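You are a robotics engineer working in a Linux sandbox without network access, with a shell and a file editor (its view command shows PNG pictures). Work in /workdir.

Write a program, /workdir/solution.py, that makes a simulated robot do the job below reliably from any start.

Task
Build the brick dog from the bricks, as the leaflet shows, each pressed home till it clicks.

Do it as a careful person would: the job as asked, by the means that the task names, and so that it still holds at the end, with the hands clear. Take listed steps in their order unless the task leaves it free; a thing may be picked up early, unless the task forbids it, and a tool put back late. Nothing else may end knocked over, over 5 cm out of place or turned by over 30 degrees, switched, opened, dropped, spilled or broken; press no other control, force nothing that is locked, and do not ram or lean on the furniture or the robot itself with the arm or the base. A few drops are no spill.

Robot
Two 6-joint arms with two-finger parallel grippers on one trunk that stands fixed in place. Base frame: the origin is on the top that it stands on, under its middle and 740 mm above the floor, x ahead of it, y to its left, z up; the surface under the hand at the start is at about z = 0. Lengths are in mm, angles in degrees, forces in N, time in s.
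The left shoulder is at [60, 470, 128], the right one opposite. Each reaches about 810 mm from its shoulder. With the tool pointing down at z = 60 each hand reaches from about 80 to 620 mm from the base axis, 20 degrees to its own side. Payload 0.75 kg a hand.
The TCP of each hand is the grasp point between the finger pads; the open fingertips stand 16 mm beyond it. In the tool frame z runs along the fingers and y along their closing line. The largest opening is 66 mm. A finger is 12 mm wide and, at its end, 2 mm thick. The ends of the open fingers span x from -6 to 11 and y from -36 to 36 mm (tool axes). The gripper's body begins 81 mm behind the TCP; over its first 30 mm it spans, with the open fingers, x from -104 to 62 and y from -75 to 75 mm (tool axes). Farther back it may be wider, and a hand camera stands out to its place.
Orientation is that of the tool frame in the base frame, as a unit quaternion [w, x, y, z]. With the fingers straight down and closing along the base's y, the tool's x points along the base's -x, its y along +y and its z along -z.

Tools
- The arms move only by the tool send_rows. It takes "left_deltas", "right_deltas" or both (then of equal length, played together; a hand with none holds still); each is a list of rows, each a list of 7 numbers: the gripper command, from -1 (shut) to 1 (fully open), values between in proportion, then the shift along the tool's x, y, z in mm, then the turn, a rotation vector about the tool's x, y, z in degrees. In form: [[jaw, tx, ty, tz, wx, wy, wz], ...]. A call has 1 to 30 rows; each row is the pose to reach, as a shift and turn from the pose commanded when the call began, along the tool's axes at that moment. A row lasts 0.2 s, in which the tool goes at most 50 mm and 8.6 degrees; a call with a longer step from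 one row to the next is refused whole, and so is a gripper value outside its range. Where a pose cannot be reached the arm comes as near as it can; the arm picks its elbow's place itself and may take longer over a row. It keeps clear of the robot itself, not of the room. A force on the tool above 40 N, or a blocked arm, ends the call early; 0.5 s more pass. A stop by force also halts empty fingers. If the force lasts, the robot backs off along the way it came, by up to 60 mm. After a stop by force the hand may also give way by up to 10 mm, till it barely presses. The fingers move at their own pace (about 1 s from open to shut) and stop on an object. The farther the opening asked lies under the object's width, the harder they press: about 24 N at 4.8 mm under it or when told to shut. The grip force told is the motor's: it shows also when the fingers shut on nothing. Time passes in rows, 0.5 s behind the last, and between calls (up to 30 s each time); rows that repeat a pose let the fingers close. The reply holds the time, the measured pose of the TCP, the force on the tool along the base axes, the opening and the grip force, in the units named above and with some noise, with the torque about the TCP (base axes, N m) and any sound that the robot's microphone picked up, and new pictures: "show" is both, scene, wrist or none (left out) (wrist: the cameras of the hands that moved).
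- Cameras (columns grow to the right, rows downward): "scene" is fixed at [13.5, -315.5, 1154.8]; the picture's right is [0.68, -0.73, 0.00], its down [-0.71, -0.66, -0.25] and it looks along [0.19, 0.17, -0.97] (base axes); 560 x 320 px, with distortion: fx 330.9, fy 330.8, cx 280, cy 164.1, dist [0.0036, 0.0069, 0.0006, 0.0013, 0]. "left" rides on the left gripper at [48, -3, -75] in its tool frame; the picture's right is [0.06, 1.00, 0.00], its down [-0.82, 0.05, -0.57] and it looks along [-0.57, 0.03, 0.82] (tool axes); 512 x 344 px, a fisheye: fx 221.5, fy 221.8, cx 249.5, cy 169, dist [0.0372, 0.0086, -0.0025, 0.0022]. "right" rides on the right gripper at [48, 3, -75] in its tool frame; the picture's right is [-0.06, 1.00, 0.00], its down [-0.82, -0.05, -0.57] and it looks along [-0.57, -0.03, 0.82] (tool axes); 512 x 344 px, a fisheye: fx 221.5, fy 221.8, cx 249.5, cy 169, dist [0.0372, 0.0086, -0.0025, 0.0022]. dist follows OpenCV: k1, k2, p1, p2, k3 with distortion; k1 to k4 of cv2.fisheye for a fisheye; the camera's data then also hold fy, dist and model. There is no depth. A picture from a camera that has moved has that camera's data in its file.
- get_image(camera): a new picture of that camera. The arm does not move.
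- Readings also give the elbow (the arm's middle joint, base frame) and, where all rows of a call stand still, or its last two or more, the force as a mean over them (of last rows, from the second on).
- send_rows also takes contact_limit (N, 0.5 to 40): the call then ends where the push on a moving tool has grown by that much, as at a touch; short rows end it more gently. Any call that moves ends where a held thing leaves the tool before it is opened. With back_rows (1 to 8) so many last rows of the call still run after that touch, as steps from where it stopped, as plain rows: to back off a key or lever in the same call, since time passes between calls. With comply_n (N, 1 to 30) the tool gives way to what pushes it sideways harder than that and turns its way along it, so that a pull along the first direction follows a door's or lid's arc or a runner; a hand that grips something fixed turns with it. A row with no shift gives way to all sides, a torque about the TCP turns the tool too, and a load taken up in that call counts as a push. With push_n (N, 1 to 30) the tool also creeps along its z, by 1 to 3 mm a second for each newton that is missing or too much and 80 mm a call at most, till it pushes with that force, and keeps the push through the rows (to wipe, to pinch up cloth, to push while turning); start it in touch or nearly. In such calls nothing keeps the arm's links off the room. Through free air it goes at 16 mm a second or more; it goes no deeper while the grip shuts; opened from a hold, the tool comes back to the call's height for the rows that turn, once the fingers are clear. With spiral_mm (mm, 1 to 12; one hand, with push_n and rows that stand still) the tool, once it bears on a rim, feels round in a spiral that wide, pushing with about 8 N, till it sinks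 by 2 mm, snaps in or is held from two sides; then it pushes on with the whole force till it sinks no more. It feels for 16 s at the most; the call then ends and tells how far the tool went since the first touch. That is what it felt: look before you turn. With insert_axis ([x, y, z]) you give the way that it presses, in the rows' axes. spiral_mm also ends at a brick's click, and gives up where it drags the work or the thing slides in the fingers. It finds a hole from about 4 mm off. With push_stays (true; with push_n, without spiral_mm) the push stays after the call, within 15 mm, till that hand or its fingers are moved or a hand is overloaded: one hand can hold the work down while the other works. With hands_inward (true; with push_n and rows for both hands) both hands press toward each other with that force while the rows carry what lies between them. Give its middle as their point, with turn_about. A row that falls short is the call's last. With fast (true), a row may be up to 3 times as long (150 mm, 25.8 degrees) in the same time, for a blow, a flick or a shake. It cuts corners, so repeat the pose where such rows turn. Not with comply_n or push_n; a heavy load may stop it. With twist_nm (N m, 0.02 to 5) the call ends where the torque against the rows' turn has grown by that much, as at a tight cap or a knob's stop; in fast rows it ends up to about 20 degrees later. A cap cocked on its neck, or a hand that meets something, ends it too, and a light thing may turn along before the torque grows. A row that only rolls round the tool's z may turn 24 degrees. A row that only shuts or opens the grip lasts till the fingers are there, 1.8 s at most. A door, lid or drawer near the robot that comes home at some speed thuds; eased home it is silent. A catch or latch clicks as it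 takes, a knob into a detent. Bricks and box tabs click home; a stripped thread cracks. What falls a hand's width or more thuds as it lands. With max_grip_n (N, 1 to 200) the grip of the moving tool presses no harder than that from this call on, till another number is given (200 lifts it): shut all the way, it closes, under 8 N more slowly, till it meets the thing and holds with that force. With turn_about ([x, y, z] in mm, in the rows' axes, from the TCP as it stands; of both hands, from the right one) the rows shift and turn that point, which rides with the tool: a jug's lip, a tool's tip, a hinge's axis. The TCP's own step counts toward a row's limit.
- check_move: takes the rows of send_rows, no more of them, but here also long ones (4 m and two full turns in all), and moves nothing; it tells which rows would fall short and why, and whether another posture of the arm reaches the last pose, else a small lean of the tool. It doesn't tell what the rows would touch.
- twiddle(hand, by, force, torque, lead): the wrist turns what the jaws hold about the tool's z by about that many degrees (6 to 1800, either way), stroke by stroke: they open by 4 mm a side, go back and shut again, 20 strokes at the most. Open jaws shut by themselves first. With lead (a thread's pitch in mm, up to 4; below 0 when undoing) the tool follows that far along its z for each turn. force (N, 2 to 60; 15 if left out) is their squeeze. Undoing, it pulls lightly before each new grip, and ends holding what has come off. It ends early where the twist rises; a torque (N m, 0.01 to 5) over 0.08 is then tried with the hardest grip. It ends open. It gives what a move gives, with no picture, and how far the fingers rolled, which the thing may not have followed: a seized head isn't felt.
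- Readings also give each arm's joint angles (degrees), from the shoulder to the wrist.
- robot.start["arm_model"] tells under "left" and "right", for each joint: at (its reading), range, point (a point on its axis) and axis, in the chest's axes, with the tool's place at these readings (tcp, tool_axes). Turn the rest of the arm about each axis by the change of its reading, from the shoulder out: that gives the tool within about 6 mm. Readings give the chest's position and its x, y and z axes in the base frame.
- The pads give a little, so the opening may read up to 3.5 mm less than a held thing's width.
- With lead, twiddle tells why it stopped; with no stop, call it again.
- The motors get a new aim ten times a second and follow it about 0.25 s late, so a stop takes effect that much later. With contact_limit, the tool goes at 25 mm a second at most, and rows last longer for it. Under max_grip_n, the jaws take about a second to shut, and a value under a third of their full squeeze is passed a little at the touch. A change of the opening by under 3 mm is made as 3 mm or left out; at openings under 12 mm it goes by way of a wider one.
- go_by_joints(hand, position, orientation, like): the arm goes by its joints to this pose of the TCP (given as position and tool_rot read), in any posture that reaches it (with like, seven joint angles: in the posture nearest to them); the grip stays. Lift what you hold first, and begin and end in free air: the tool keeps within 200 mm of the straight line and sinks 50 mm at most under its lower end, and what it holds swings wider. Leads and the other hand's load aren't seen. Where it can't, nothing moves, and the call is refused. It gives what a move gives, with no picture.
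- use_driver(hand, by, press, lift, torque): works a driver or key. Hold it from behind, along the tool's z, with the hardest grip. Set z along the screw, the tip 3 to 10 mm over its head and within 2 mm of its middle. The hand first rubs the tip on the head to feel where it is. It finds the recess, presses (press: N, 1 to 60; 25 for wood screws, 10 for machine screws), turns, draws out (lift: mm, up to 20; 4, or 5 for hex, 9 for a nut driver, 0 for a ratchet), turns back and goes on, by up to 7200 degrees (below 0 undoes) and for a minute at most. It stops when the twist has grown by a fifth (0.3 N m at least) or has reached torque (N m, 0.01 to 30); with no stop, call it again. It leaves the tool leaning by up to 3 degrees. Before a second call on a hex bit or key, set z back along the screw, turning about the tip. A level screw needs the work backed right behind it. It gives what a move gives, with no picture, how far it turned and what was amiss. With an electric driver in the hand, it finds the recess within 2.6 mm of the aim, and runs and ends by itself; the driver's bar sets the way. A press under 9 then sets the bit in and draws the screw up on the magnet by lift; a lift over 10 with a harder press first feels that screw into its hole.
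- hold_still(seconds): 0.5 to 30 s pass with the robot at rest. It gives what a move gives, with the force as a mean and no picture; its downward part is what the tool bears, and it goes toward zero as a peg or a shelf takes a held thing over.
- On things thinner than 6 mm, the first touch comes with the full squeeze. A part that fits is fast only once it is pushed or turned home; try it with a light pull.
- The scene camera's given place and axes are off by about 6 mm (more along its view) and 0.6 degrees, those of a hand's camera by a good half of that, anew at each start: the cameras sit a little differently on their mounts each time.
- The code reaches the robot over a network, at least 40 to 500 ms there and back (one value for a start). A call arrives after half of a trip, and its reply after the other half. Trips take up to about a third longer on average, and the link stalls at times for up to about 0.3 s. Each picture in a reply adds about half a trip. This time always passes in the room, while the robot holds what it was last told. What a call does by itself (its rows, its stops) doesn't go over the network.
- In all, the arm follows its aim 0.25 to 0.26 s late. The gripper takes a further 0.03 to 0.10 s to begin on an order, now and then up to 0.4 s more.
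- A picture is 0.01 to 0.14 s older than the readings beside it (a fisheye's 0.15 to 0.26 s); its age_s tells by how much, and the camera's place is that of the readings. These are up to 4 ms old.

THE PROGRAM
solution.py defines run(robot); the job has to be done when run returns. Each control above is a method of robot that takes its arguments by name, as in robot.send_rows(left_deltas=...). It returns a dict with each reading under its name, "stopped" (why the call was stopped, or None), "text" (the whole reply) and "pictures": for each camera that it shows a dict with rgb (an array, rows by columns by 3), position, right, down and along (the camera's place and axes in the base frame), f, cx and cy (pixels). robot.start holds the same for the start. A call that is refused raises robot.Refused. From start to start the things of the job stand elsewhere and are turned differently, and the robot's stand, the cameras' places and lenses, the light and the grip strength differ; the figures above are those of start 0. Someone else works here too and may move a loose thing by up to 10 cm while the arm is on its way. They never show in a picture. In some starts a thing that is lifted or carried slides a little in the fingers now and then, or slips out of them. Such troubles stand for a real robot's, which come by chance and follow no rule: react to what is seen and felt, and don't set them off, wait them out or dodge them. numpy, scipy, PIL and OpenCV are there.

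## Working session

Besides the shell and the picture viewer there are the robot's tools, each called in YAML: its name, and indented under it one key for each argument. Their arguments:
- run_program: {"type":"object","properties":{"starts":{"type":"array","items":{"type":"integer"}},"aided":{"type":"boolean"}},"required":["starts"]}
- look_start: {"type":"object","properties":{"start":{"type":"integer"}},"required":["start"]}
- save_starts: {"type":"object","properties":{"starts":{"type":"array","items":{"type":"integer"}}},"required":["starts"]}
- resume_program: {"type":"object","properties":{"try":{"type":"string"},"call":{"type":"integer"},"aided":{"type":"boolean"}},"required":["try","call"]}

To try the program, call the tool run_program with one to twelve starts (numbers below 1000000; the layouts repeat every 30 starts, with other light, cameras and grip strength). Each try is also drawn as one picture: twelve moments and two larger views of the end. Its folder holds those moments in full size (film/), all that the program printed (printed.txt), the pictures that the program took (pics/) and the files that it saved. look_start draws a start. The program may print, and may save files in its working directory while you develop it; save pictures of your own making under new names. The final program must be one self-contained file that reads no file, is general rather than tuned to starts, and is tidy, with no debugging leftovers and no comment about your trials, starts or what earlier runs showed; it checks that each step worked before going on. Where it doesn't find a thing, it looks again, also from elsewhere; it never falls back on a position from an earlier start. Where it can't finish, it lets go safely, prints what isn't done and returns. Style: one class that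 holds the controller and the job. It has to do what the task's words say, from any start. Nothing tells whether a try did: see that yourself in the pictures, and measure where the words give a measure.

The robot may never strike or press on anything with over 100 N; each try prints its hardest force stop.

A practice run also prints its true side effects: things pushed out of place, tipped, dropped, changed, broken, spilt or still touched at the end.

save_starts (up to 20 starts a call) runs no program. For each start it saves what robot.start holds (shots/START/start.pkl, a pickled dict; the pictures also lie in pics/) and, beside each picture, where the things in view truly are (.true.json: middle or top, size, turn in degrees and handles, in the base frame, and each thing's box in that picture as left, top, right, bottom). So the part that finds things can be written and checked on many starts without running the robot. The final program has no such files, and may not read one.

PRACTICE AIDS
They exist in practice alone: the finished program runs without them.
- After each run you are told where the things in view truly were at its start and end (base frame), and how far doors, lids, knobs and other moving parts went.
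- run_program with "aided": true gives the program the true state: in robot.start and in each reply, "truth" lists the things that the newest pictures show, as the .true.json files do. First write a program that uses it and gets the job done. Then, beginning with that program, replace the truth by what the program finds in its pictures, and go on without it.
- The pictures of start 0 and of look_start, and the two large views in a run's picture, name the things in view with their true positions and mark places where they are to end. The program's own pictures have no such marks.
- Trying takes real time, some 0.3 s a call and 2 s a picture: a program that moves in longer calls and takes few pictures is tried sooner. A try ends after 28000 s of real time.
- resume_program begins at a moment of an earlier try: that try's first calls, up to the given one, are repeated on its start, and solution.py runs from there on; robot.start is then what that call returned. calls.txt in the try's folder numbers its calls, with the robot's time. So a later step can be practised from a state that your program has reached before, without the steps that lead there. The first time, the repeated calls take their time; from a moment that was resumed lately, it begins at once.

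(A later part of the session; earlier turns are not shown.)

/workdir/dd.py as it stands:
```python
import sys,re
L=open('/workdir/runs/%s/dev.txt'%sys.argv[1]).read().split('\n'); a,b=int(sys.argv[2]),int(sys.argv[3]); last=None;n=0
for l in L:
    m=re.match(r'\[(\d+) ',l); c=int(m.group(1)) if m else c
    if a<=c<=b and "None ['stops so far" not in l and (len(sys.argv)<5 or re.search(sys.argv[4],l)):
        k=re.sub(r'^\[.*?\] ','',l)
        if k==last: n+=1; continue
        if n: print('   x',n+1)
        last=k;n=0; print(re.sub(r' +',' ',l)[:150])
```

View /workdir/runs/042_start98/film.png

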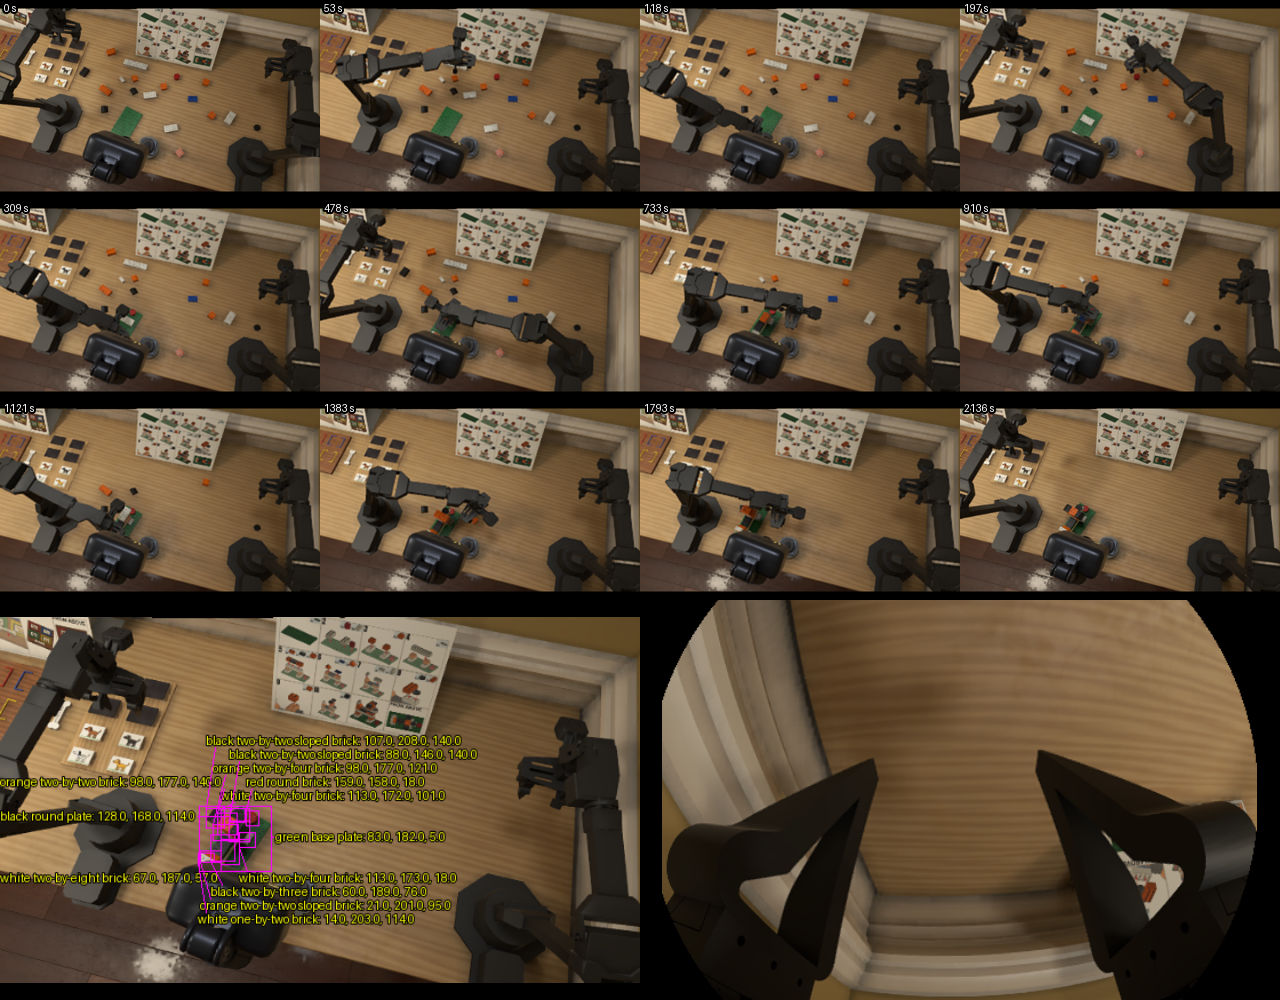

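run_program:
  starts: [99,102,103,104,105,106,108,109,110,111,112,113]

```text
start 99: the program ran to its end; ended at 1528 s after 698 calls; force stops 0; side effects: none; picture: runs/043_start99/film.png
truly, at the start (base frame, mm): green base plate middle [145.0, -168.0, 5.0], turned -116.0 degrees; white two-by-four brick middle [190.0, -390.0, 12.0], turned -33.0 degrees; white two-by-four brick middle [293.0, -339.0, 12.0], turned 1.0 degrees; red round brick middle [367.0, -254.0, 12.0], turned 73.0 degrees; orange two-by-two brick middle [289.0, -136.0, 12.0], turned 123.0 degrees; orange two-by-two brick middle [481.0, -285.0, 12.0], turned -95.0 degrees; white two-by-eight brick middle [410.0, -44.0, 12.0], turned -71.0 degrees; orange two-by-two brick middle [290.0, -492.0, 12.0], turned 128.0 degrees; black two-by-three brick middle [353.0, 167.0, 12.0], turned -121.0 degrees; orange two-by-three brick middle [278.0, 104.0, 12.0], turned -140.0 degrees; orange two-by-two sloped brick middle [477.0, 174.0, 12.0], turned -149.0 degrees; blue two-by-three building plate middle [395.0, -405.0, 5.0], turned -164.0 degrees; white one-by-two brick middle [377.0, -156.0, 12.0], turned 0.0 degrees; white two-by-four brick middle [213.0, -520.0, 12.0], turned 48.0 degrees; orange two-by-four brick middle [367.0, 72.0, 12.0], turned 176.0 degrees; black round plate middle [272.0, -252.0, 5.0], turned -92.0 degrees
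truly, at the end (base frame, mm): green base plate middle [145.0, -194.0, 5.0], turned -116.0 degrees; white two-by-four brick middle [159.0, -165.0, 101.0], turned 64.0 degrees; white two-by-four brick middle [117.0, -251.0, 18.0], turned 154.0 degrees; red round brick middle [180.0, -122.0, 18.0], turned 64.0 degrees; orange two-by-two brick middle [117.0, -251.0, 37.0], turned -116.0 degrees; orange two-by-two brick middle [152.0, -179.0, 140.0], turned -26.0 degrees; white two-by-eight brick middle [138.0, -208.0, 57.0], turned -116.0 degrees; orange two-by-two brick middle [117.0, -251.0, 76.0], turned 154.0 degrees; black two-by-three brick middle [134.0, -215.0, 76.0], turned -116.0 degrees; orange two-by-three brick middle [155.0, -172.0, 76.0], turned -116.0 degrees; orange two-by-two sloped brick middle [117.0, -251.0, 95.0], turned 64.0 degrees; blue two-by-three building plate middle [155.0, -172.0, 89.0], turned -116.0 degrees; white one-by-two brick middle [113.0, -259.0, 114.0], turned -26.0 degrees; white two-by-four brick middle [159.0, -165.0, 18.0], turned 154.0 degrees; orange two-by-four brick middle [152.0, -179.0, 121.0], turned 154.0 degrees; black round plate middle [166.0, -151.0, 114.0], turned -116.0 degrees
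The dog is built, and every piece has been pressed home.
parts 18 joints 18 clicks 18 t 1528.1 cpu 88

start 102: the program ran to its end; ended at 2186 s after 1248 calls; force stops 8, the hardest at 44 N; side effects: none; picture: runs/043_start102/film.png
truly, at the start (base frame, mm): green base plate middle [153.0, -120.0, 5.0], turned -11.0 degrees; white two-by-four brick middle [318.0, -230.0, 12.0], turned -164.0 degrees; white two-by-four brick middle [103.0, -251.0, 12.0], turned -27.0 degrees; red round brick middle [428.0, -66.0, 12.0], turned 143.0 degrees; orange two-by-two brick middle [403.0, -269.0, 12.0], turned -18.0 degrees; orange two-by-two brick middle [222.0, -282.0, 12.0], turned 94.0 degrees; white two-by-eight brick middle [300.0, 214.0, 12.0], turned -102.0 degrees; orange two-by-two brick middle [352.0, -110.0, 12.0], turned -96.0 degrees; black two-by-three brick middle [387.0, 211.0, 12.0], turned 106.0 degrees; orange two-by-three brick middle [466.0, 222.0, 12.0], turned 44.0 degrees; orange two-by-two sloped brick middle [198.0, 0.0, 12.0], turned -116.0 degrees; blue two-by-three building plate middle [332.0, -424.0, 5.0], turned -26.0 degrees; white one-by-two brick middle [279.0, -18.0, 12.0], turned -114.0 degrees; white two-by-four brick middle [411.0, -475.0, 12.0], turned 102.0 degrees; orange two-by-four brick middle [53.0, 170.0, 12.0], turned 14.0 degrees; black round plate middle [116.0, -313.0, 5.0], turned 1.0 degrees
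truly, at the end (base frame, mm): green base plate middle [151.0, -131.0, 5.0], turned -10.0 degrees; white two-by-four brick middle [88.0, -120.0, 18.0], turned -100.0 degrees; white two-by-four brick middle [183.0, -137.0, 18.0], turned -100.0 degrees; red round brick middle [230.0, -146.0, 18.0], turned 80.0 degrees; orange two-by-two brick middle [183.0, -137.0, 37.0], turned -10.0 degrees; orange two-by-two brick middle [88.0, -120.0, 76.0], turned -100.0 degrees; white two-by-eight brick middle [135.0, -129.0, 57.0], turned 170.0 degrees; orange two-by-two brick middle [88.0, -120.0, 37.0], turned -100.0 degrees; black two-by-three brick middle [127.0, -127.0, 76.0], turned -10.0 degrees; orange two-by-three brick middle [175.0, -136.0, 76.0], turned 170.0 degrees; orange two-by-two sloped brick middle [88.0, -120.0, 95.0], turned -10.0 degrees; blue two-by-three building plate middle [175.0, -136.0, 89.0], turned -10.0 degrees; white one-by-two brick middle [80.0, -119.0, 114.0], turned 80.0 degrees; white two-by-four brick middle [183.0, -137.0, 101.0], turned 170.0 degrees; orange two-by-four brick middle [167.0, -134.0, 121.0], turned 80.0 degrees; black round plate middle [198.0, -140.0, 114.0], turned -100.0 degrees
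The dog is built, and every piece has been pressed home.
parts 18 joints 18 clicks 19 t 2186.3 cpu 154

start 103: the program ran to its end; ended at 1669 s after 686 calls; force stops 0; side effects: none; picture: runs/043_start103/film.png
truly, at the start (base frame, mm): green base plate middle [392.0, -146.0, 5.0], turned -71.0 degrees; white two-by-four brick middle [162.0, -291.0, 12.0], turned -51.0 degrees; white two-by-four brick middle [173.0, -155.0, 12.0], turned -2.0 degrees; red round brick middle [264.0, -271.0, 12.0], turned 35.0 degrees; orange two-by-two brick middle [391.0, -427.0, 12.0], turned -44.0 degrees; orange two-by-two brick middle [276.0, -396.0, 12.0], turned 90.0 degrees; white two-by-eight brick middle [346.0, 52.0, 12.0], turned -89.0 degrees; orange two-by-two brick middle [167.0, -572.0, 12.0], turned 116.0 degrees; black two-by-three brick middle [246.0, -29.0, 12.0], turned 30.0 degrees; orange two-by-three brick middle [404.0, 14.0, 12.0], turned 114.0 degrees; orange two-by-two sloped brick middle [285.0, 231.0, 12.0], turned -162.0 degrees; blue two-by-three building plate middle [307.0, -475.0, 5.0], turned -174.0 degrees; white one-by-two brick middle [157.0, -2.0, 12.0], turned 75.0 degrees; white two-by-four brick middle [419.0, -329.0, 12.0], turned 145.0 degrees; orange two-by-four brick middle [242.0, 163.0, 12.0], turned 179.0 degrees; black round plate middle [374.0, -519.0, 5.0], turned 36.0 degrees
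truly, at the end (base frame, mm): green base plate middle [384.0, -155.0, 5.0], turned -72.0 degrees; white two-by-four brick middle [374.0, -124.0, 18.0], turned -162.0 degrees; white two-by-four brick middle [374.0, -124.0, 101.0], turned 108.0 degrees; red round brick middle [359.0, -79.0, 18.0], turned 18.0 degrees; orange two-by-two brick middle [374.0, -124.0, 37.0], turned -72.0 degrees; orange two-by-two brick middle [404.0, -216.0, 37.0], turned 108.0 degrees; white two-by-eight brick middle [389.0, -170.0, 57.0], turned -72.0 degrees; orange two-by-two brick middle [404.0, -216.0, 76.0], turned -72.0 degrees; black two-by-three brick middle [391.0, -178.0, 76.0], turned 108.0 degrees; orange two-by-three brick middle [376.0, -132.0, 76.0], turned -72.0 degrees; orange two-by-two sloped brick middle [404.0, -216.0, 95.0], turned 108.0 degrees; blue two-by-three building plate middle [376.0, -132.0, 89.0], turned -72.0 degrees; white one-by-two brick middle [406.0, -223.0, 114.0], turned -161.0 degrees; white two-by-four brick middle [404.0, -216.0, 18.0], turned -162.0 degrees; orange two-by-four brick middle [379.0, -140.0, 121.0], turned 18.0 degrees; black round plate middle [369.0, -109.0, 114.0], turned 108.0 degrees
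The dog is built, and every piece has been pressed home.
parts 18 joints 18 clicks 18 t 1669.0 cpu 91

start 104: the program ran to its end; ended at 1635 s after 671 calls; force stops 0; side effects: none; picture: runs/043_start104/film.png
truly, at the start (base frame, mm): green base plate middle [153.0, 16.0, 5.0], turned 92.0 degrees; white two-by-four brick middle [425.0, 102.0, 12.0], turned 116.0 degrees; white two-by-four brick middle [317.0, -322.0, 12.0], turned -69.0 degrees; red round brick middle [403.0, -276.0, 12.0], turned 140.0 degrees; orange two-by-two brick middle [509.0, -354.0, 12.0], turned 109.0 degrees; orange two-by-two brick middle [243.0, -113.0, 12.0], turned 137.0 degrees; white two-by-eight brick middle [391.0, -41.0, 12.0], turned 155.0 degrees; orange two-by-two brick middle [318.0, -169.0, 12.0], turned -82.0 degrees; black two-by-three brick middle [431.0, 215.0, 12.0], turned -170.0 degrees; orange two-by-three brick middle [232.0, 383.0, 12.0], turned -4.0 degrees; orange two-by-two sloped brick middle [87.0, 337.0, 12.0], turned 34.0 degrees; blue two-by-three building plate middle [191.0, -312.0, 5.0], turned 48.0 degrees; white one-by-two brick middle [283.0, 149.0, 12.0], turned 58.0 degrees; white two-by-four brick middle [269.0, 2.0, 12.0], turned -138.0 degrees; orange two-by-four brick middle [215.0, 183.0, 12.0], turned 81.0 degrees; black round plate middle [243.0, -192.0, 5.0], turned 164.0 degrees
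truly, at the end (base frame, mm): green base plate middle [154.0, 4.0, 5.0], turned 94.0 degrees; white two-by-four brick middle [150.0, 68.0, 18.0], turned -176.0 degrees; white two-by-four brick middle [156.0, -28.0, 101.0], turned -86.0 degrees; red round brick middle [160.0, -76.0, 18.0], turned -176.0 degrees; orange two-by-two brick middle [150.0, 68.0, 76.0], turned -176.0 degrees; orange two-by-two brick middle [156.0, -28.0, 37.0], turned 94.0 degrees; white two-by-eight brick middle [153.0, 20.0, 57.0], turned -86.0 degrees; orange two-by-two brick middle [155.0, -12.0, 140.0], turned 4.0 degrees; black two-by-three brick middle [152.0, 28.0, 76.0], turned -86.0 degrees; orange two-by-three brick middle [156.0, -20.0, 76.0], turned -86.0 degrees; orange two-by-two sloped brick middle [150.0, 68.0, 95.0], turned -86.0 degrees; blue two-by-three building plate middle [156.0, -20.0, 89.0], turned 94.0 degrees; white one-by-two brick middle [149.0, 76.0, 114.0], turned 4.0 degrees; white two-by-four brick middle [156.0, -28.0, 18.0], turned -176.0 degrees; orange two-by-four brick middle [155.0, -12.0, 121.0], turned 4.0 degrees; black round plate middle [157.0, -44.0, 114.0], turned 4.0 degrees
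The dog is built, and every piece has been pressed home.
parts 18 joints 18 clicks 18 t 1635.3 cpu 90

start 105: the program ran to its end; ended at 1581 s after 654 calls; force stops 0; side effects: none; picture: runs/043_start105/film.png
truly, at the start (base frame, mm): green base plate middle [238.0, -52.0, 5.0], turned 131.0 degrees; white two-by-four brick middle [501.0, -323.0, 12.0], turned -14.0 degrees; white two-by-four brick middle [140.0, -215.0, 12.0], turned 83.0 degrees; red round brick middle [347.0, -344.0, 12.0], turned -162.0 degrees; orange two-by-two brick middle [237.0, -228.0, 12.0], turned 66.0 degrees; orange two-by-two brick middle [205.0, -333.0, 12.0], turned -114.0 degrees; white two-by-eight brick middle [68.0, 138.0, 12.0], turned -68.0 degrees; orange two-by-two brick middle [418.0, -148.0, 12.0], turned -97.0 degrees; black two-by-three brick middle [397.0, 25.0, 12.0], turned 124.0 degrees; orange two-by-three brick middle [348.0, 100.0, 12.0], turned 136.0 degrees; orange two-by-two sloped brick middle [384.0, 237.0, 12.0], turned -68.0 degrees; blue two-by-three building plate middle [460.0, -216.0, 5.0], turned 161.0 degrees; white one-by-two brick middle [265.0, 268.0, 12.0], turned -26.0 degrees; white two-by-four brick middle [400.0, -77.0, 12.0], turned -124.0 degrees; orange two-by-four brick middle [455.0, 364.0, 12.0], turned -112.0 degrees; black round plate middle [340.0, -279.0, 5.0], turned -1.0 degrees
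truly, at the end (base frame, mm): green base plate middle [230.0, -66.0, 5.0], turned 130.0 degrees; white two-by-four brick middle [209.0, -42.0, 101.0], turned 130.0 degrees; white two-by-four brick middle [209.0, -42.0, 18.0], turned 40.0 degrees; red round brick middle [178.0, -5.0, 18.0], turned -50.0 degrees; orange two-by-two brick middle [271.0, -115.0, 37.0], turned 40.0 degrees; orange two-by-two brick middle [271.0, -115.0, 76.0], turned -50.0 degrees; white two-by-eight brick middle [240.0, -78.0, 57.0], turned -50.0 degrees; orange two-by-two brick middle [209.0, -42.0, 37.0], turned -140.0 degrees; black two-by-three brick middle [245.0, -85.0, 76.0], turned 130.0 degrees; orange two-by-three brick middle [214.0, -48.0, 76.0], turned 130.0 degrees; orange two-by-two sloped brick middle [271.0, -115.0, 95.0], turned 130.0 degrees; blue two-by-three building plate middle [214.0, -48.0, 89.0], turned 130.0 degrees; white one-by-two brick middle [276.0, -121.0, 114.0], turned 40.0 degrees; white two-by-four brick middle [271.0, -115.0, 18.0], turned -140.0 degrees; orange two-by-four brick middle [220.0, -54.0, 121.0], turned 40.0 degrees; black round plate middle [199.0, -29.0, 114.0], turned 130.0 degrees
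The dog is built, and every piece has been pressed home.
parts 18 joints 18 clicks 18 t 1580.5 cpu 89

start 106: the program ran to its end; ended at 1808 s after 707 calls; force stops 0; side effects: none; picture: runs/043_start106/film.png
truly, at the start (base frame, mm): green base plate middle [243.0, -102.0, 5.0], turned 134.0 degrees; white two-by-four brick middle [213.0, -262.0, 12.0], turned 99.0 degrees; white two-by-four brick middle [279.0, -309.0, 12.0], turned 59.0 degrees; red round brick middle [317.0, -538.0, 12.0], turned 161.0 degrees; orange two-by-two brick middle [396.0, -595.0, 12.0], turned 104.0 degrees; orange two-by-two brick middle [357.0, -403.0, 12.0], turned -1.0 degrees; white two-by-eight brick middle [361.0, 102.0, 12.0], turned 172.0 degrees; orange two-by-two brick middle [385.0, -257.0, 12.0], turned -48.0 degrees; black two-by-three brick middle [327.0, 265.0, 12.0], turned -41.0 degrees; orange two-by-three brick middle [150.0, 148.0, 12.0], turned 62.0 degrees; orange two-by-two sloped brick middle [467.0, -61.0, 12.0], turned 105.0 degrees; blue two-by-three building plate middle [205.0, -398.0, 5.0], turned 79.0 degrees; white one-by-two brick middle [241.0, 251.0, 12.0], turned 117.0 degrees; white two-by-four brick middle [474.0, -467.0, 12.0], turned 43.0 degrees; orange two-by-four brick middle [382.0, 177.0, 12.0], turned -133.0 degrees; black round plate middle [471.0, -212.0, 5.0], turned 21.0 degrees
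truly, at the end (base frame, mm): green base plate middle [244.0, -121.0, 5.0], turned 131.0 degrees; white two-by-four brick middle [265.0, -146.0, 101.0], turned 131.0 degrees; white two-by-four brick middle [203.0, -72.0, 18.0], turned 41.0 degrees; red round brick middle [296.0, -182.0, 18.0], turned -49.0 degrees; orange two-by-two brick middle [203.0, -72.0, 76.0], turned -139.0 degrees; orange two-by-two brick middle [265.0, -145.0, 37.0], turned 41.0 degrees; white two-by-eight brick middle [234.0, -109.0, 57.0], turned 131.0 degrees; orange two-by-two brick middle [203.0, -72.0, 37.0], turned -49.0 degrees; black two-by-three brick middle [229.0, -103.0, 76.0], turned -49.0 degrees; orange two-by-three brick middle [260.0, -139.0, 76.0], turned 131.0 degrees; orange two-by-two sloped brick middle [203.0, -73.0, 95.0], turned -49.0 degrees; blue two-by-three building plate middle [260.0, -139.0, 89.0], turned 131.0 degrees; white one-by-two brick middle [198.0, -67.0, 114.0], turned 41.0 degrees; white two-by-four brick middle [265.0, -145.0, 18.0], turned 41.0 degrees; orange two-by-four brick middle [254.0, -134.0, 121.0], turned -139.0 degrees; black round plate middle [275.0, -158.0, 114.0], turned -139.0 degrees
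The dog is built, and every piece has been pressed home.
parts 18 joints 18 clicks 18 t 1808.1 cpu 171

start 108: the program ran to its end; ended at 1506 s after 598 calls; force stops 1, the hardest at 40 N; side effects: none; picture: runs/043_start108/film.png
truly, at the start (base frame, mm): green base plate middle [410.0, 34.0, 5.0], turned 138.0 degrees; white two-by-four brick middle [340.0, -291.0, 12.0], turned 174.0 degrees; white two-by-four brick middle [406.0, -161.0, 12.0], turned 171.0 degrees; red round brick middle [242.0, -124.0, 12.0], turned -106.0 degrees; orange two-by-two brick middle [486.0, -212.0, 12.0], turned -111.0 degrees; orange two-by-two brick middle [421.0, -288.0, 12.0], turned -150.0 degrees; white two-by-eight brick middle [222.0, 23.0, 12.0], turned -130.0 degrees; orange two-by-two brick middle [158.0, -270.0, 12.0], turned -83.0 degrees; black two-by-three brick middle [341.0, -107.0, 12.0], turned -92.0 degrees; orange two-by-three brick middle [209.0, 224.0, 12.0], turned -51.0 degrees; orange two-by-two sloped brick middle [387.0, 318.0, 12.0], turned 45.0 degrees; blue two-by-three building plate middle [326.0, -355.0, 5.0], turned 118.0 degrees; white one-by-two brick middle [96.0, 320.0, 12.0], turned -88.0 degrees; white two-by-four brick middle [390.0, -360.0, 12.0], turned -82.0 degrees; orange two-by-four brick middle [355.0, 204.0, 12.0], turned 73.0 degrees; black round plate middle [355.0, -229.0, 5.0], turned -131.0 degrees
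truly, at the end (base frame, mm): green base plate middle [400.0, 37.0, 5.0], turned 139.0 degrees; white two-by-four brick middle [448.0, -4.0, 18.0], turned -131.0 degrees; white two-by-four brick middle [375.0, 58.0, 18.0], turned -131.0 degrees; red round brick middle [339.0, 89.0, 18.0], turned -130.0 degrees; orange two-by-two brick middle [387.0, 47.0, 140.0], turned -130.0 degrees; orange two-by-two brick middle [448.0, -4.0, 37.0], turned -131.0 degrees; white two-by-eight brick middle [412.0, 27.0, 57.0], turned -41.0 degrees; orange two-by-two brick middle [448.0, -4.0, 76.0], turned -40.0 degrees; black two-by-three brick middle [418.0, 22.0, 76.0], turned -41.0 degrees; orange two-by-three brick middle [381.0, 53.0, 76.0], turned -41.0 degrees; orange two-by-two sloped brick middle [448.0, -5.0, 95.0], turned 140.0 degrees; blue two-by-three building plate middle [381.0, 53.0, 89.0], turned -41.0 degrees; white one-by-two brick middle [454.0, -10.0, 114.0], turned -131.0 degrees; white two-by-four brick middle [375.0, 58.0, 101.0], turned -41.0 degrees; black round plate middle [363.0, 68.0, 114.0], turned -40.0 degrees; orange two-by-two brick middle [375.0, 58.0, 37.0], turned -41.0 degrees
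The dog is built, and every piece has been pressed home.
parts 18 joints 18 clicks 18 t 1505.5 cpu 158

start 109: the program ran to its end; ended at 1318 s after 590 calls; force stops 0; side effects: none; picture: runs/043_start109/film.png
truly, at the start (base frame, mm): green base plate middle [159.0, -145.0, 5.0], turned -10.0 degrees; white two-by-four brick middle [280.0, -295.0, 12.0], turned -129.0 degrees; white two-by-four brick middle [461.0, -394.0, 12.0], turned 32.0 degrees; red round brick middle [368.0, -279.0, 12.0], turned 62.0 degrees; orange two-by-two brick middle [428.0, -45.0, 12.0], turned 109.0 degrees; orange two-by-two brick middle [221.0, -428.0, 12.0], turned 52.0 degrees; white two-by-eight brick middle [502.0, 124.0, 12.0], turned 34.0 degrees; orange two-by-two brick middle [384.0, -170.0, 12.0], turned 150.0 degrees; black two-by-three brick middle [361.0, -50.0, 12.0], turned 140.0 degrees; orange two-by-three brick middle [418.0, 23.0, 12.0], turned 170.0 degrees; orange two-by-two sloped brick middle [283.0, 39.0, 12.0], turned 12.0 degrees; blue two-by-three building plate middle [288.0, -499.0, 5.0], turned 43.0 degrees; white one-by-two brick middle [333.0, 86.0, 12.0], turned -120.0 degrees; white two-by-four brick middle [471.0, -513.0, 12.0], turned 51.0 degrees; orange two-by-four brick middle [112.0, 196.0, 12.0], turned 36.0 degrees; black round plate middle [471.0, -270.0, 5.0], turned 48.0 degrees
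truly, at the end (base frame, mm): green base plate middle [147.0, -158.0, 5.0], turned -8.0 degrees; white two-by-four brick middle [115.0, -153.0, 101.0], turned 172.0 degrees; white two-by-four brick middle [115.0, -153.0, 18.0], turned -98.0 degrees; red round brick middle [68.0, -146.0, 18.0], turned 172.0 degrees; orange two-by-two brick middle [210.0, -167.0, 76.0], turned -9.0 degrees; orange two-by-two brick middle [131.0, -156.0, 140.0], turned 81.0 degrees; white two-by-eight brick middle [163.0, -160.0, 57.0], turned 172.0 degrees; orange two-by-two brick middle [210.0, -167.0, 37.0], turned 172.0 degrees; black two-by-three brick middle [171.0, -161.0, 76.0], turned -8.0 degrees; orange two-by-three brick middle [123.0, -154.0, 76.0], turned 172.0 degrees; orange two-by-two sloped brick middle [210.0, -167.0, 95.0], turned 171.0 degrees; white one-by-two brick middle [218.0, -168.0, 114.0], turned -98.0 degrees; white two-by-four brick middle [210.0, -167.0, 18.0], turned 82.0 degrees; orange two-by-four brick middle [131.0, -156.0, 121.0], turned 82.0 degrees; black round plate middle [99.0, -151.0, 114.0], turned 81.0 degrees; orange two-by-two brick middle [115.0, -153.0, 37.0], turned 82.0 degrees
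The dog is built, and every piece has been pressed home.
parts 18 joints 18 clicks 18 t 1317.5 cpu 79

start 110: the program ran to its end; ended at 1698 s after 623 calls; force stops 0; side effects: none; picture: runs/043_start110/film.png
truly, at the start (base frame, mm): green base plate middle [335.0, -229.0, 5.0], turned -87.0 degrees; white two-by-four brick middle [178.0, -272.0, 12.0], turned -153.0 degrees; white two-by-four brick middle [346.0, -597.0, 12.0], turned -28.0 degrees; red round brick middle [292.0, -93.0, 12.0], turned 82.0 degrees; orange two-by-two brick middle [426.0, -180.0, 12.0], turned 3.0 degrees; orange two-by-two brick middle [441.0, -298.0, 12.0], turned -171.0 degrees; white two-by-eight brick middle [493.0, -253.0, 12.0], turned -92.0 degrees; orange two-by-two brick middle [345.0, -369.0, 12.0], turned -18.0 degrees; black two-by-three brick middle [480.0, -87.0, 12.0], turned 31.0 degrees; orange two-by-three brick middle [402.0, -52.0, 12.0], turned 74.0 degrees; orange two-by-two sloped brick middle [559.0, 139.0, 12.0], turned -1.0 degrees; blue two-by-three building plate middle [418.0, -437.0, 5.0], turned 93.0 degrees; white one-by-two brick middle [166.0, 188.0, 12.0], turned 112.0 degrees; white two-by-four brick middle [269.0, -421.0, 12.0], turned -150.0 degrees; orange two-by-four brick middle [365.0, 118.0, 12.0], turned -42.0 degrees; black round plate middle [446.0, -585.0, 5.0], turned 121.0 degrees
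truly, at the end (base frame, mm): green base plate middle [323.0, -232.0, 5.0], turned -85.0 degrees; white two-by-four brick middle [320.0, -200.0, 101.0], turned -85.0 degrees; white two-by-four brick middle [328.0, -296.0, 18.0], turned 5.0 degrees; red round brick middle [316.0, -152.0, 18.0], turned 95.0 degrees; orange two-by-two brick middle [320.0, -200.0, 37.0], turned 5.0 degrees; orange two-by-two brick middle [328.0, -296.0, 37.0], turned -175.0 degrees; white two-by-eight brick middle [324.0, -248.0, 57.0], turned -85.0 degrees; orange two-by-two brick middle [328.0, -296.0, 76.0], turned 95.0 degrees; black two-by-three brick middle [325.0, -256.0, 76.0], turned -85.0 degrees; orange two-by-three brick middle [321.0, -208.0, 76.0], turned 95.0 degrees; orange two-by-two sloped brick middle [328.0, -296.0, 95.0], turned 95.0 degrees; blue two-by-three building plate middle [321.0, -208.0, 89.0], turned 95.0 degrees; white one-by-two brick middle [329.0, -304.0, 114.0], turned -175.0 degrees; white two-by-four brick middle [320.0, -200.0, 18.0], turned -175.0 degrees; orange two-by-four brick middle [321.0, -216.0, 121.0], turned -175.0 degrees; black round plate middle [318.0, -184.0, 114.0], turned -85.0 degrees
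The dog is built, and every piece has been pressed home.
parts 18 joints 18 clicks 18 t 1697.4 cpu 87

start 111: the program ran to its end; ended at 1478 s after 618 calls; force stops 1, the hardest at 42 N; side effects: none; picture: runs/043_start111/film.png
truly, at the start (base frame, mm): green base plate middle [149.0, -83.0, 5.0], turned 99.0 degrees; white two-by-four brick middle [400.0, -181.0, 12.0], turned -128.0 degrees; white two-by-four brick middle [304.0, -62.0, 12.0], turned 166.0 degrees; red round brick middle [48.0, -211.0, 12.0], turned -8.0 degrees; orange two-by-two brick middle [392.0, -37.0, 12.0], turned 92.0 degrees; orange two-by-two brick middle [453.0, -311.0, 12.0], turned -167.0 degrees; white two-by-eight brick middle [183.0, 76.0, 12.0], turned 5.0 degrees; orange two-by-two brick middle [220.0, -279.0, 12.0], turned -87.0 degrees; black two-by-three brick middle [377.0, 46.0, 12.0], turned 156.0 degrees; orange two-by-three brick middle [317.0, 141.0, 12.0], turned -95.0 degrees; orange two-by-two sloped brick middle [255.0, 222.0, 12.0], turned 19.0 degrees; blue two-by-three building plate middle [252.0, -424.0, 5.0], turned -11.0 degrees; white one-by-two brick middle [46.0, 75.0, 12.0], turned -10.0 degrees; white two-by-four brick middle [291.0, -194.0, 12.0], turned -113.0 degrees; orange two-by-four brick middle [246.0, 389.0, 12.0], turned 178.0 degrees; black round plate middle [212.0, -225.0, 5.0], turned 77.0 degrees
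truly, at the end (base frame, mm): green base plate middle [136.0, -72.0, 5.0], turned 95.0 degrees; white two-by-four brick middle [141.0, -135.0, 18.0], turned -175.0 degrees; white two-by-four brick middle [133.0, -40.0, 101.0], turned -85.0 degrees; red round brick middle [128.0, 8.0, 18.0], turned 5.0 degrees; orange two-by-two brick middle [134.0, -56.0, 140.0], turned -175.0 degrees; orange two-by-two brick middle [141.0, -136.0, 76.0], turned -175.0 degrees; white two-by-eight brick middle [137.0, -88.0, 57.0], turned 95.0 degrees; orange two-by-two brick middle [141.0, -136.0, 37.0], turned -175.0 degrees; black two-by-three brick middle [138.0, -96.0, 76.0], turned 95.0 degrees; orange two-by-two sloped brick middle [141.0, -136.0, 95.0], turned 95.0 degrees; white one-by-two brick middle [142.0, -143.0, 114.0], turned -175.0 degrees; white two-by-four brick middle [133.0, -40.0, 18.0], turned -175.0 degrees; black round plate middle [131.0, -24.0, 114.0], turned -175.0 degrees; black two-by-two sloped brick middle [166.0, -53.0, 140.0], turned 5.0 degrees; black two-by-two sloped brick middle [102.0, -59.0, 140.0], turned -175.0 degrees; golden dog picture middle [269.0, 480.0, 16.0], turned -90.0 degrees
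The dog is built, and every piece has been pressed home.
parts 18 joints 18 clicks 20 t 1477.5 cpu 92

start 112: the program ran to its end; ended at 1708 s after 708 calls; force stops 2, the hardest at 40 N; side effects: none; picture: runs/043_start112/film.png
truly, at the start (base frame, mm): green base plate middle [406.0, 15.0, 5.0], turned -177.0 degrees; white two-by-four brick middle [278.0, -281.0, 12.0], turned -129.0 degrees; white two-by-four brick middle [422.0, -361.0, 12.0], turned -92.0 degrees; red round brick middle [347.0, 137.0, 12.0], turned 6.0 degrees; orange two-by-two brick middle [203.0, -406.0, 12.0], turned 61.0 degrees; orange two-by-two brick middle [182.0, -201.0, 12.0], turned 57.0 degrees; white two-by-eight brick middle [345.0, -181.0, 12.0], turned 35.0 degrees; orange two-by-two brick middle [480.0, -375.0, 12.0], turned -106.0 degrees; black two-by-three brick middle [96.0, 117.0, 12.0], turned -54.0 degrees; orange two-by-three brick middle [375.0, 274.0, 12.0], turned -11.0 degrees; orange two-by-two sloped brick middle [101.0, 321.0, 12.0], turned 137.0 degrees; blue two-by-three building plate middle [338.0, -417.0, 5.0], turned 50.0 degrees; white one-by-two brick middle [498.0, 268.0, 12.0], turned 64.0 degrees; white two-by-four brick middle [250.0, -90.0, 12.0], turned -4.0 degrees; orange two-by-four brick middle [460.0, 175.0, 12.0], turned 99.0 degrees; black round plate middle [444.0, -111.0, 5.0], turned -117.0 degrees
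truly, at the end (base frame, mm): green base plate middle [399.0, 10.0, 5.0], turned -180.0 degrees; white two-by-four brick middle [367.0, 10.0, 18.0], turned -90.0 degrees; white two-by-four brick middle [367.0, 9.0, 101.0], turned 0.0 degrees; red round brick middle [319.0, 10.0, 18.0], turned 0.0 degrees; orange two-by-two brick middle [367.0, 9.0, 37.0], turned 90.0 degrees; white two-by-eight brick middle [415.0, 9.0, 57.0], turned -180.0 degrees; orange two-by-two brick middle [383.0, 9.0, 140.0], turned 0.0 degrees; black two-by-three brick middle [423.0, 9.0, 76.0], turned -180.0 degrees; orange two-by-three brick middle [375.0, 9.0, 76.0], turned 0.0 degrees; orange two-by-two sloped brick middle [463.0, 9.0, 95.0], turned 180.0 degrees; blue two-by-three building plate middle [375.0, 9.0, 89.0], turned -180.0 degrees; white one-by-two brick middle [471.0, 9.0, 114.0], turned -90.0 degrees; white two-by-four brick middle [463.0, 10.0, 18.0], turned -90.0 degrees; orange two-by-four brick middle [383.0, 9.0, 121.0], turned 90.0 degrees; black round plate middle [351.0, 9.0, 114.0], turned -90.0 degrees; black two-by-two sloped brick middle [383.0, -23.0, 140.0], turned -90.0 degrees
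The dog is built, and every piece has been pressed home.
parts 18 joints 18 clicks 21 t 1707.4 cpu 110

start 113: the program ran to its end; ended at 1884 s after 786 calls; force stops 0; side effects: none; picture: runs/043_start113/film.png
truly, at the start (base frame, mm): green base plate middle [320.0, -101.0, 5.0], turned -89.0 degrees; white two-by-four brick middle [378.0, -343.0, 12.0], turned 14.0 degrees; white two-by-four brick middle [426.0, -266.0, 12.0], turned -107.0 degrees; red round brick middle [207.0, -206.0, 12.0], turned -4.0 degrees; orange two-by-two brick middle [212.0, -120.0, 12.0], turned 14.0 degrees; orange two-by-two brick middle [235.0, -425.0, 12.0], turned -178.0 degrees; white two-by-eight brick middle [275.0, 75.0, 12.0], turned -138.0 degrees; orange two-by-two brick middle [420.0, -8.0, 12.0], turned 99.0 degrees; black two-by-three brick middle [372.0, 157.0, 12.0], turned -94.0 degrees; orange two-by-three brick middle [379.0, 57.0, 12.0], turned -67.0 degrees; orange two-by-two sloped brick middle [359.0, 231.0, 12.0], turned -39.0 degrees; blue two-by-three building plate middle [294.0, -530.0, 5.0], turned 138.0 degrees; white one-by-two brick middle [191.0, 297.0, 12.0], turned 81.0 degrees; white two-by-four brick middle [263.0, -318.0, 12.0], turned 140.0 degrees; orange two-by-four brick middle [292.0, 190.0, 12.0], turned 93.0 degrees; black round plate middle [428.0, -177.0, 5.0], turned -78.0 degrees
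truly, at the end (base frame, mm): green base plate middle [299.0, -121.0, 5.0], turned -90.0 degrees; white two-by-four brick middle [299.0, -185.0, 18.0], turned 0.0 degrees; white two-by-four brick middle [299.0, -89.0, 18.0], turned 180.0 degrees; red round brick middle [299.0, -41.0, 18.0], turned -90.0 degrees; orange two-by-two brick middle [299.0, -89.0, 37.0], turned -90.0 degrees; orange two-by-two brick middle [299.0, -185.0, 76.0], turned -90.0 degrees; white two-by-eight brick middle [299.0, -137.0, 57.0], turned -90.0 degrees; orange two-by-two brick middle [298.0, -105.0, 140.0], turned 90.0 degrees; black two-by-three brick middle [299.0, -145.0, 76.0], turned -90.0 degrees; orange two-by-three brick middle [299.0, -97.0, 76.0], turned -90.0 degrees; orange two-by-two sloped brick middle [299.0, -185.0, 95.0], turned 90.0 degrees; blue two-by-three building plate middle [299.0, -97.0, 89.0], turned -90.0 degrees; white one-by-two brick middle [299.0, -193.0, 114.0], turned 0.0 degrees; white two-by-four brick middle [299.0, -89.0, 101.0], turned -90.0 degrees; orange two-by-four brick middle [299.0, -105.0, 121.0], turned 0.0 degrees; black round plate middle [299.0, -73.0, 114.0], turned 0.0 degrees
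The dog is built, and every piece has been pressed home.
parts 18 joints 18 clicks 18 t 1884.2 cpu 105
```

```bash
cd /workdir; export OMP_NUM_THREADS=1 OPENBLAS_NUM_THREADS=1; python dd.py 043_start102 0 1300 "STRAY|reply|moved|TOP|rejected|UNSEEN|CONFIRM|plan|DONE" | cut -c1-190 | head -120
```

```text
[43 71] plan white 2x4 [ 317.46 -231.8 16.23] right cost 0.0/0.0 (0, 0, 0, 0) 
[108 226] DONE 0 white 2x4 pushes 0 pops 0 asks 17
[124 226] plan white 2x4 [ 101.77 -252.75 -26.7 ] right cost 0.0/0.0 (180, 0, 0, 0) 
[147 270] TOP PRESS 1 standing [-0.11 -0.09 2.48 0.03 0.26 -0.1 ]
[162 294] DONE 1 white 2x4 pushes 1 pops 0 asks 33
[178 294] plan red round [428.7 -65.77 -38.63] right cost 0.1/0.0 (180, 0, 0, 0) 
[212 367] DONE 2 red round pushes 0 pops 0 asks 49
[228 367] plan orange 2x2 [ 350.92 -110.38 -5.94] right cost 0.0/0.0 (90, 0, 0, 0) 
[247 406] DONE 3 orange 2x2 pushes 0 pops 0 asks 65
[263 406] plan orange 2x2 [ 403.06 -270.39 -17.75] right cost 0.0/0.0 (90, 0, 0, 0) 
[284 452] DONE 4 orange 2x2 pushes 0 pops 0 asks 81
[300 452] plan white 2x8 [298.97 216.03 78.15] left cost 0.0/0.0 (180, 0, 0, 0) 
[310 481] STRAY False [ -2.47 2.77 -13.54 1.32 0.54 0.07] put_down
[313 489] reply ['stopped in row 3 (left hand): the force on the tool passed its limit at 42 N (the readings are from after the stop); the commanded p
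[318 497] STRAY False [ -2.97 3.22 -13.46 1.61 0.38 0.16] put_down
[322 508] reply ['stopped in row 1 (left hand): the force on the tool passed its limit at 40 N (the readings are from after the stop); the commanded p
[339 510] plan white 2x8 [296.1 -5.74 60.07] right cost 0.1/0.0 (0, 0, 0, 0) 
[441 824] CONFIRM [286.14 -3.43 15.83] [292.54 -1.85 26.27] [ 0.24 -0.19 -0.95 37.66] True 5.9 0.41 NO
[449 854] CONFIRM [ 179.65 -212.18 65.11] [ 179.1 -210.53 67.38] [-0.69 0.15 0.71 58.94] True -6.0 0.01 NO
[457 889] CONFIRM [277.65 19.95 52.8 ] [291.89 -0.12 31.09] [-0.24 -0.2 0.95 19.73] True 12.7 0.64 
[457 889] plan white 2x8 [291.89 -0.12 0. ] right cost 1.4/0.4 (0, 0, -8, 0) ASKEW [-0.24 -0.2 0.95 19.73]
[493 968] DONE 5 white 2x8 pushes 0 pops 0 asks 130
[509 968] plan orange 2x3 [465.75 225.13 43.65] left cost 2.4/1.4 (90, 0, 8, 0) 
[524 1014] reply ['stopped in row 7 (left hand): the force on the tool passed its limit at 40 N (the readings are from after the stop); the commanded 
[532 1031] reply ['stopped in row 5 (left hand): the force on the tool passed its limit at 40 N (the readings are from after the stop); the commanded 
[558 1053] plan orange 2x3 [289.88 -1.14 179.93] right cost 0.1/0.0 (180, 0, 0, 0) 
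[578 1068] plan orange 2x3 [333.99 29.7 1.55] right cost 0.6/0.4 (0, 0, -8, 0) 
[603 1123] DONE 6 orange 2x3 pushes 0 pops 0 asks 178
[619 1123] plan black 2x3 [386.77 212.58 105.95] left cost 0.0/0.0 (180, 0, 0, 0) 
[648 1159] plan black 2x3 [270.54 60.71 89.89] right cost 0.6/0.4 (0, 0, -8, 0) 
[690 1266] DONE 7 black 2x3 pushes 0 pops 0 asks 210
[706 1266] plan orange 2x2 [ 221. -283.7 4.65] right cost 0.1/0.0 (0, 0, 0, 0) 
[727 1317] reply ['heard: pop']
[730 1322] TOP PRESS 8 standing [-0.5 0.34 -0.6 -0.32 0.32 -0.06]
[739 1342] DONE 8 orange 2x2 pushes 1 pops 1 asks 226
[755 1342] plan blue plate [ 331.95 -426.17 -26.45] right cost 0.2/0.0 (0, 0, 0, 0) 
[779 1396] DONE 9 blue plate pushes 0 pops 0 asks 242
[795 1396] plan orange slope [ 196.03 0.09 -115.59] right cost 0.1/0.0 (180, 0, 0, 0) 
[821 1455] DONE 10 orange slope pushes 0 pops 0 asks 258
[837 1455] plan white 2x4 [ 410.94 -476.78 -77.97] right cost 0.1/0.0 (0, 0, 0, 0) 
[862 1515] DONE 11 white 2x4 pushes 0 pops 0 asks 274
[878 1515] plan white 1x2 [286.63 -37.53 -23.71] right cost 0.1/0.0 (0, 0, 0, 0) 
[909 1591] DONE 12 white 1x2 pushes 0 pops 0 asks 290
[925 1591] plan orange 2x4 [ 49.86 170.49 13.83] left cost 0.0/0.0 (180, 0, 0, 0) 
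[957 1635] plan orange 2x4 [210.33 -0.47 119.79] right cost 0.0/0.0 (0, 0, 0, 0) 
[983 1697] DONE 13 orange 2x4 pushes 0 pops 0 asks 322
[991 1697] plan black round [ 114.53 -315.1 1.64] right cost 0.9/0.4 (90, 0, 8, 0) 
[1015 1752] DONE 14 black round pushes 0 pops 0 asks 330
[1015 1752] plan orange 2x2 [368.33 76.87 19.5 ] right cost 4.0/1.8 (180, 0, 16, 0) 
[1073 1868] DONE 15 orange 2x2 pushes 0 pops 0 asks 330
[1073 1868] plan black slope [ 117.34 24.84 -164.51] right cost 0.0/0.0 (180, 0, 0, 0) 
[1104 1939] DONE 16 black slope pushes 0 pops 0 asks 330
[1104 1939] plan black slope [245.89 339.06 -33.39] left cost 2.8/1.8 (0, 0, 16, 0) 
[1137 2014] reply ['heard: pop']
[1143 2028] TOP PRESS 15 standing [-0.3 -0.04 1.72 -0.67 -1.21 0.26]
[1155 2047] reply ['stopped in row 1 (right hand): the force on the tool passed its limit at 42 N (the readings are from after the stop); the commande
[1160 2053] TOP PRESS 17 standing [ 0.69 -0.27 -1.23 -0.65 -0.48 0.48]
[1174 2072] TOP PRESS 15 standing [-0.34 0.03 1.34 -0.74 -1.13 0.5 ]
[1187 2092] reply ['stopped in row 1 (right hand): the force on the tool passed its limit at 43 N (the readings are from after the stop); the commande
[1192 2098] TOP PRESS 17 standing [ 0.66 -0.14 -1. -0.56 -0.3 0.69]
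[1210 2126] TOP PRESS 15 standing [-0.29 0.3 1.13 -0.06 -1.28 0.76]
[1225 2151] reply ['stopped in row 1 (right hand): the force on the tool passed its limit at 44 N (the readings are from after the stop); the commande
[1230 2158] TOP PRESS 17 standing [ 0.74 -0.17 -1.39 -0.4 -0.25 0.62]
[1242 2176] reply ['stopped in row 1 (right hand): the force on the tool passed its limit at 44 N (the readings are from after the stop); the commande
[1244 2179] DONE 17 black slope pushes 6 pops 1 asks 330
```

```bash
cd /workdir; export OMP_NUM_THREADS=1 OPENBLAS_NUM_THREADS=1; python dd.py 043_start102 298 342 | cut -c1-260 | head -90; echo; python dd.py 043_start102 508 560 | cut -c1-260 | head -90
```

```text
[300 452] plan white 2x8 [298.97 216.03 78.15] left cost 0.0/0.0 (180, 0, 0, 0) 
[308 475] put down white 2x8 
[310 481] STRAY False [ -2.47 2.77 -13.54 1.32 0.54 0.07] put_down
[313 489] reply ['stopped in row 3 (left hand): the force on the tool passed its limit at 42 N (the readings are from after the stop); the commanded p
[313 489] SETBACK a move was stopped
[314 491] put down white 2x8 
[318 497] STRAY False [ -2.97 3.22 -13.46 1.61 0.38 0.16] put_down
[321 507] settle False 3 [ -5.58 4.98 -17.32 1.96 1.35 -0.09] [-2.1, 6.6, 34.3] [0.07, -0.11, -0.07] [ 0.34 2.76 1.29 0.13 -0.24 0.33]
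[322 508] reply ['stopped in row 1 (left hand): the force on the tool passed its limit at 40 N (the readings are from after the stop); the commanded p
[323 510] at [291.64 -2.88 64.97]
[339 510] plan white 2x8 [296.1 -5.74 60.07] right cost 0.1/0.0 (0, 0, 0, 0) 

[509 968] plan orange 2x3 [465.75 225.13 43.65] left cost 2.4/1.4 (90, 0, 8, 0) 
[518 993] put down orange 2x3 
[520 1004] grip 0.62 304 [-0.14 -0.01 2.18 0.09 -0.85 0.07]
[524 1014] reply ['stopped in row 7 (left hand): the force on the tool passed its limit at 40 N (the readings are from after the stop); the commanded 
[524 1014] SETBACK a move was stopped
[525 1017] put down orange 2x3 
[528 1022] grip 0.64 307 [ 0.24 -0.21 -1.07 1.62 0.15 0.21]
[532 1031] reply ['stopped in row 5 (left hand): the force on the tool passed its limit at 40 N (the readings are from after the stop); the commanded 
[532 1031] SETBACK a move was stopped
[533 1033] put down orange 2x3 
[540 1050] settle False 3 [ 0.17 0.99 -2.55 0.34 0.11 0.07] [2.9, -10.3, 12.3] [0.46, 0.29, -0.05] [-0.12 -0.18 -0.05 -0.01 -0.23 0.21]
[542 1053] at [289.47 -5.18 58.52]
[558 1053] plan orange 2x3 [289.88 -1.14 179.93] right cost 0.1/0.0 (180, 0, 0, 0) 
```

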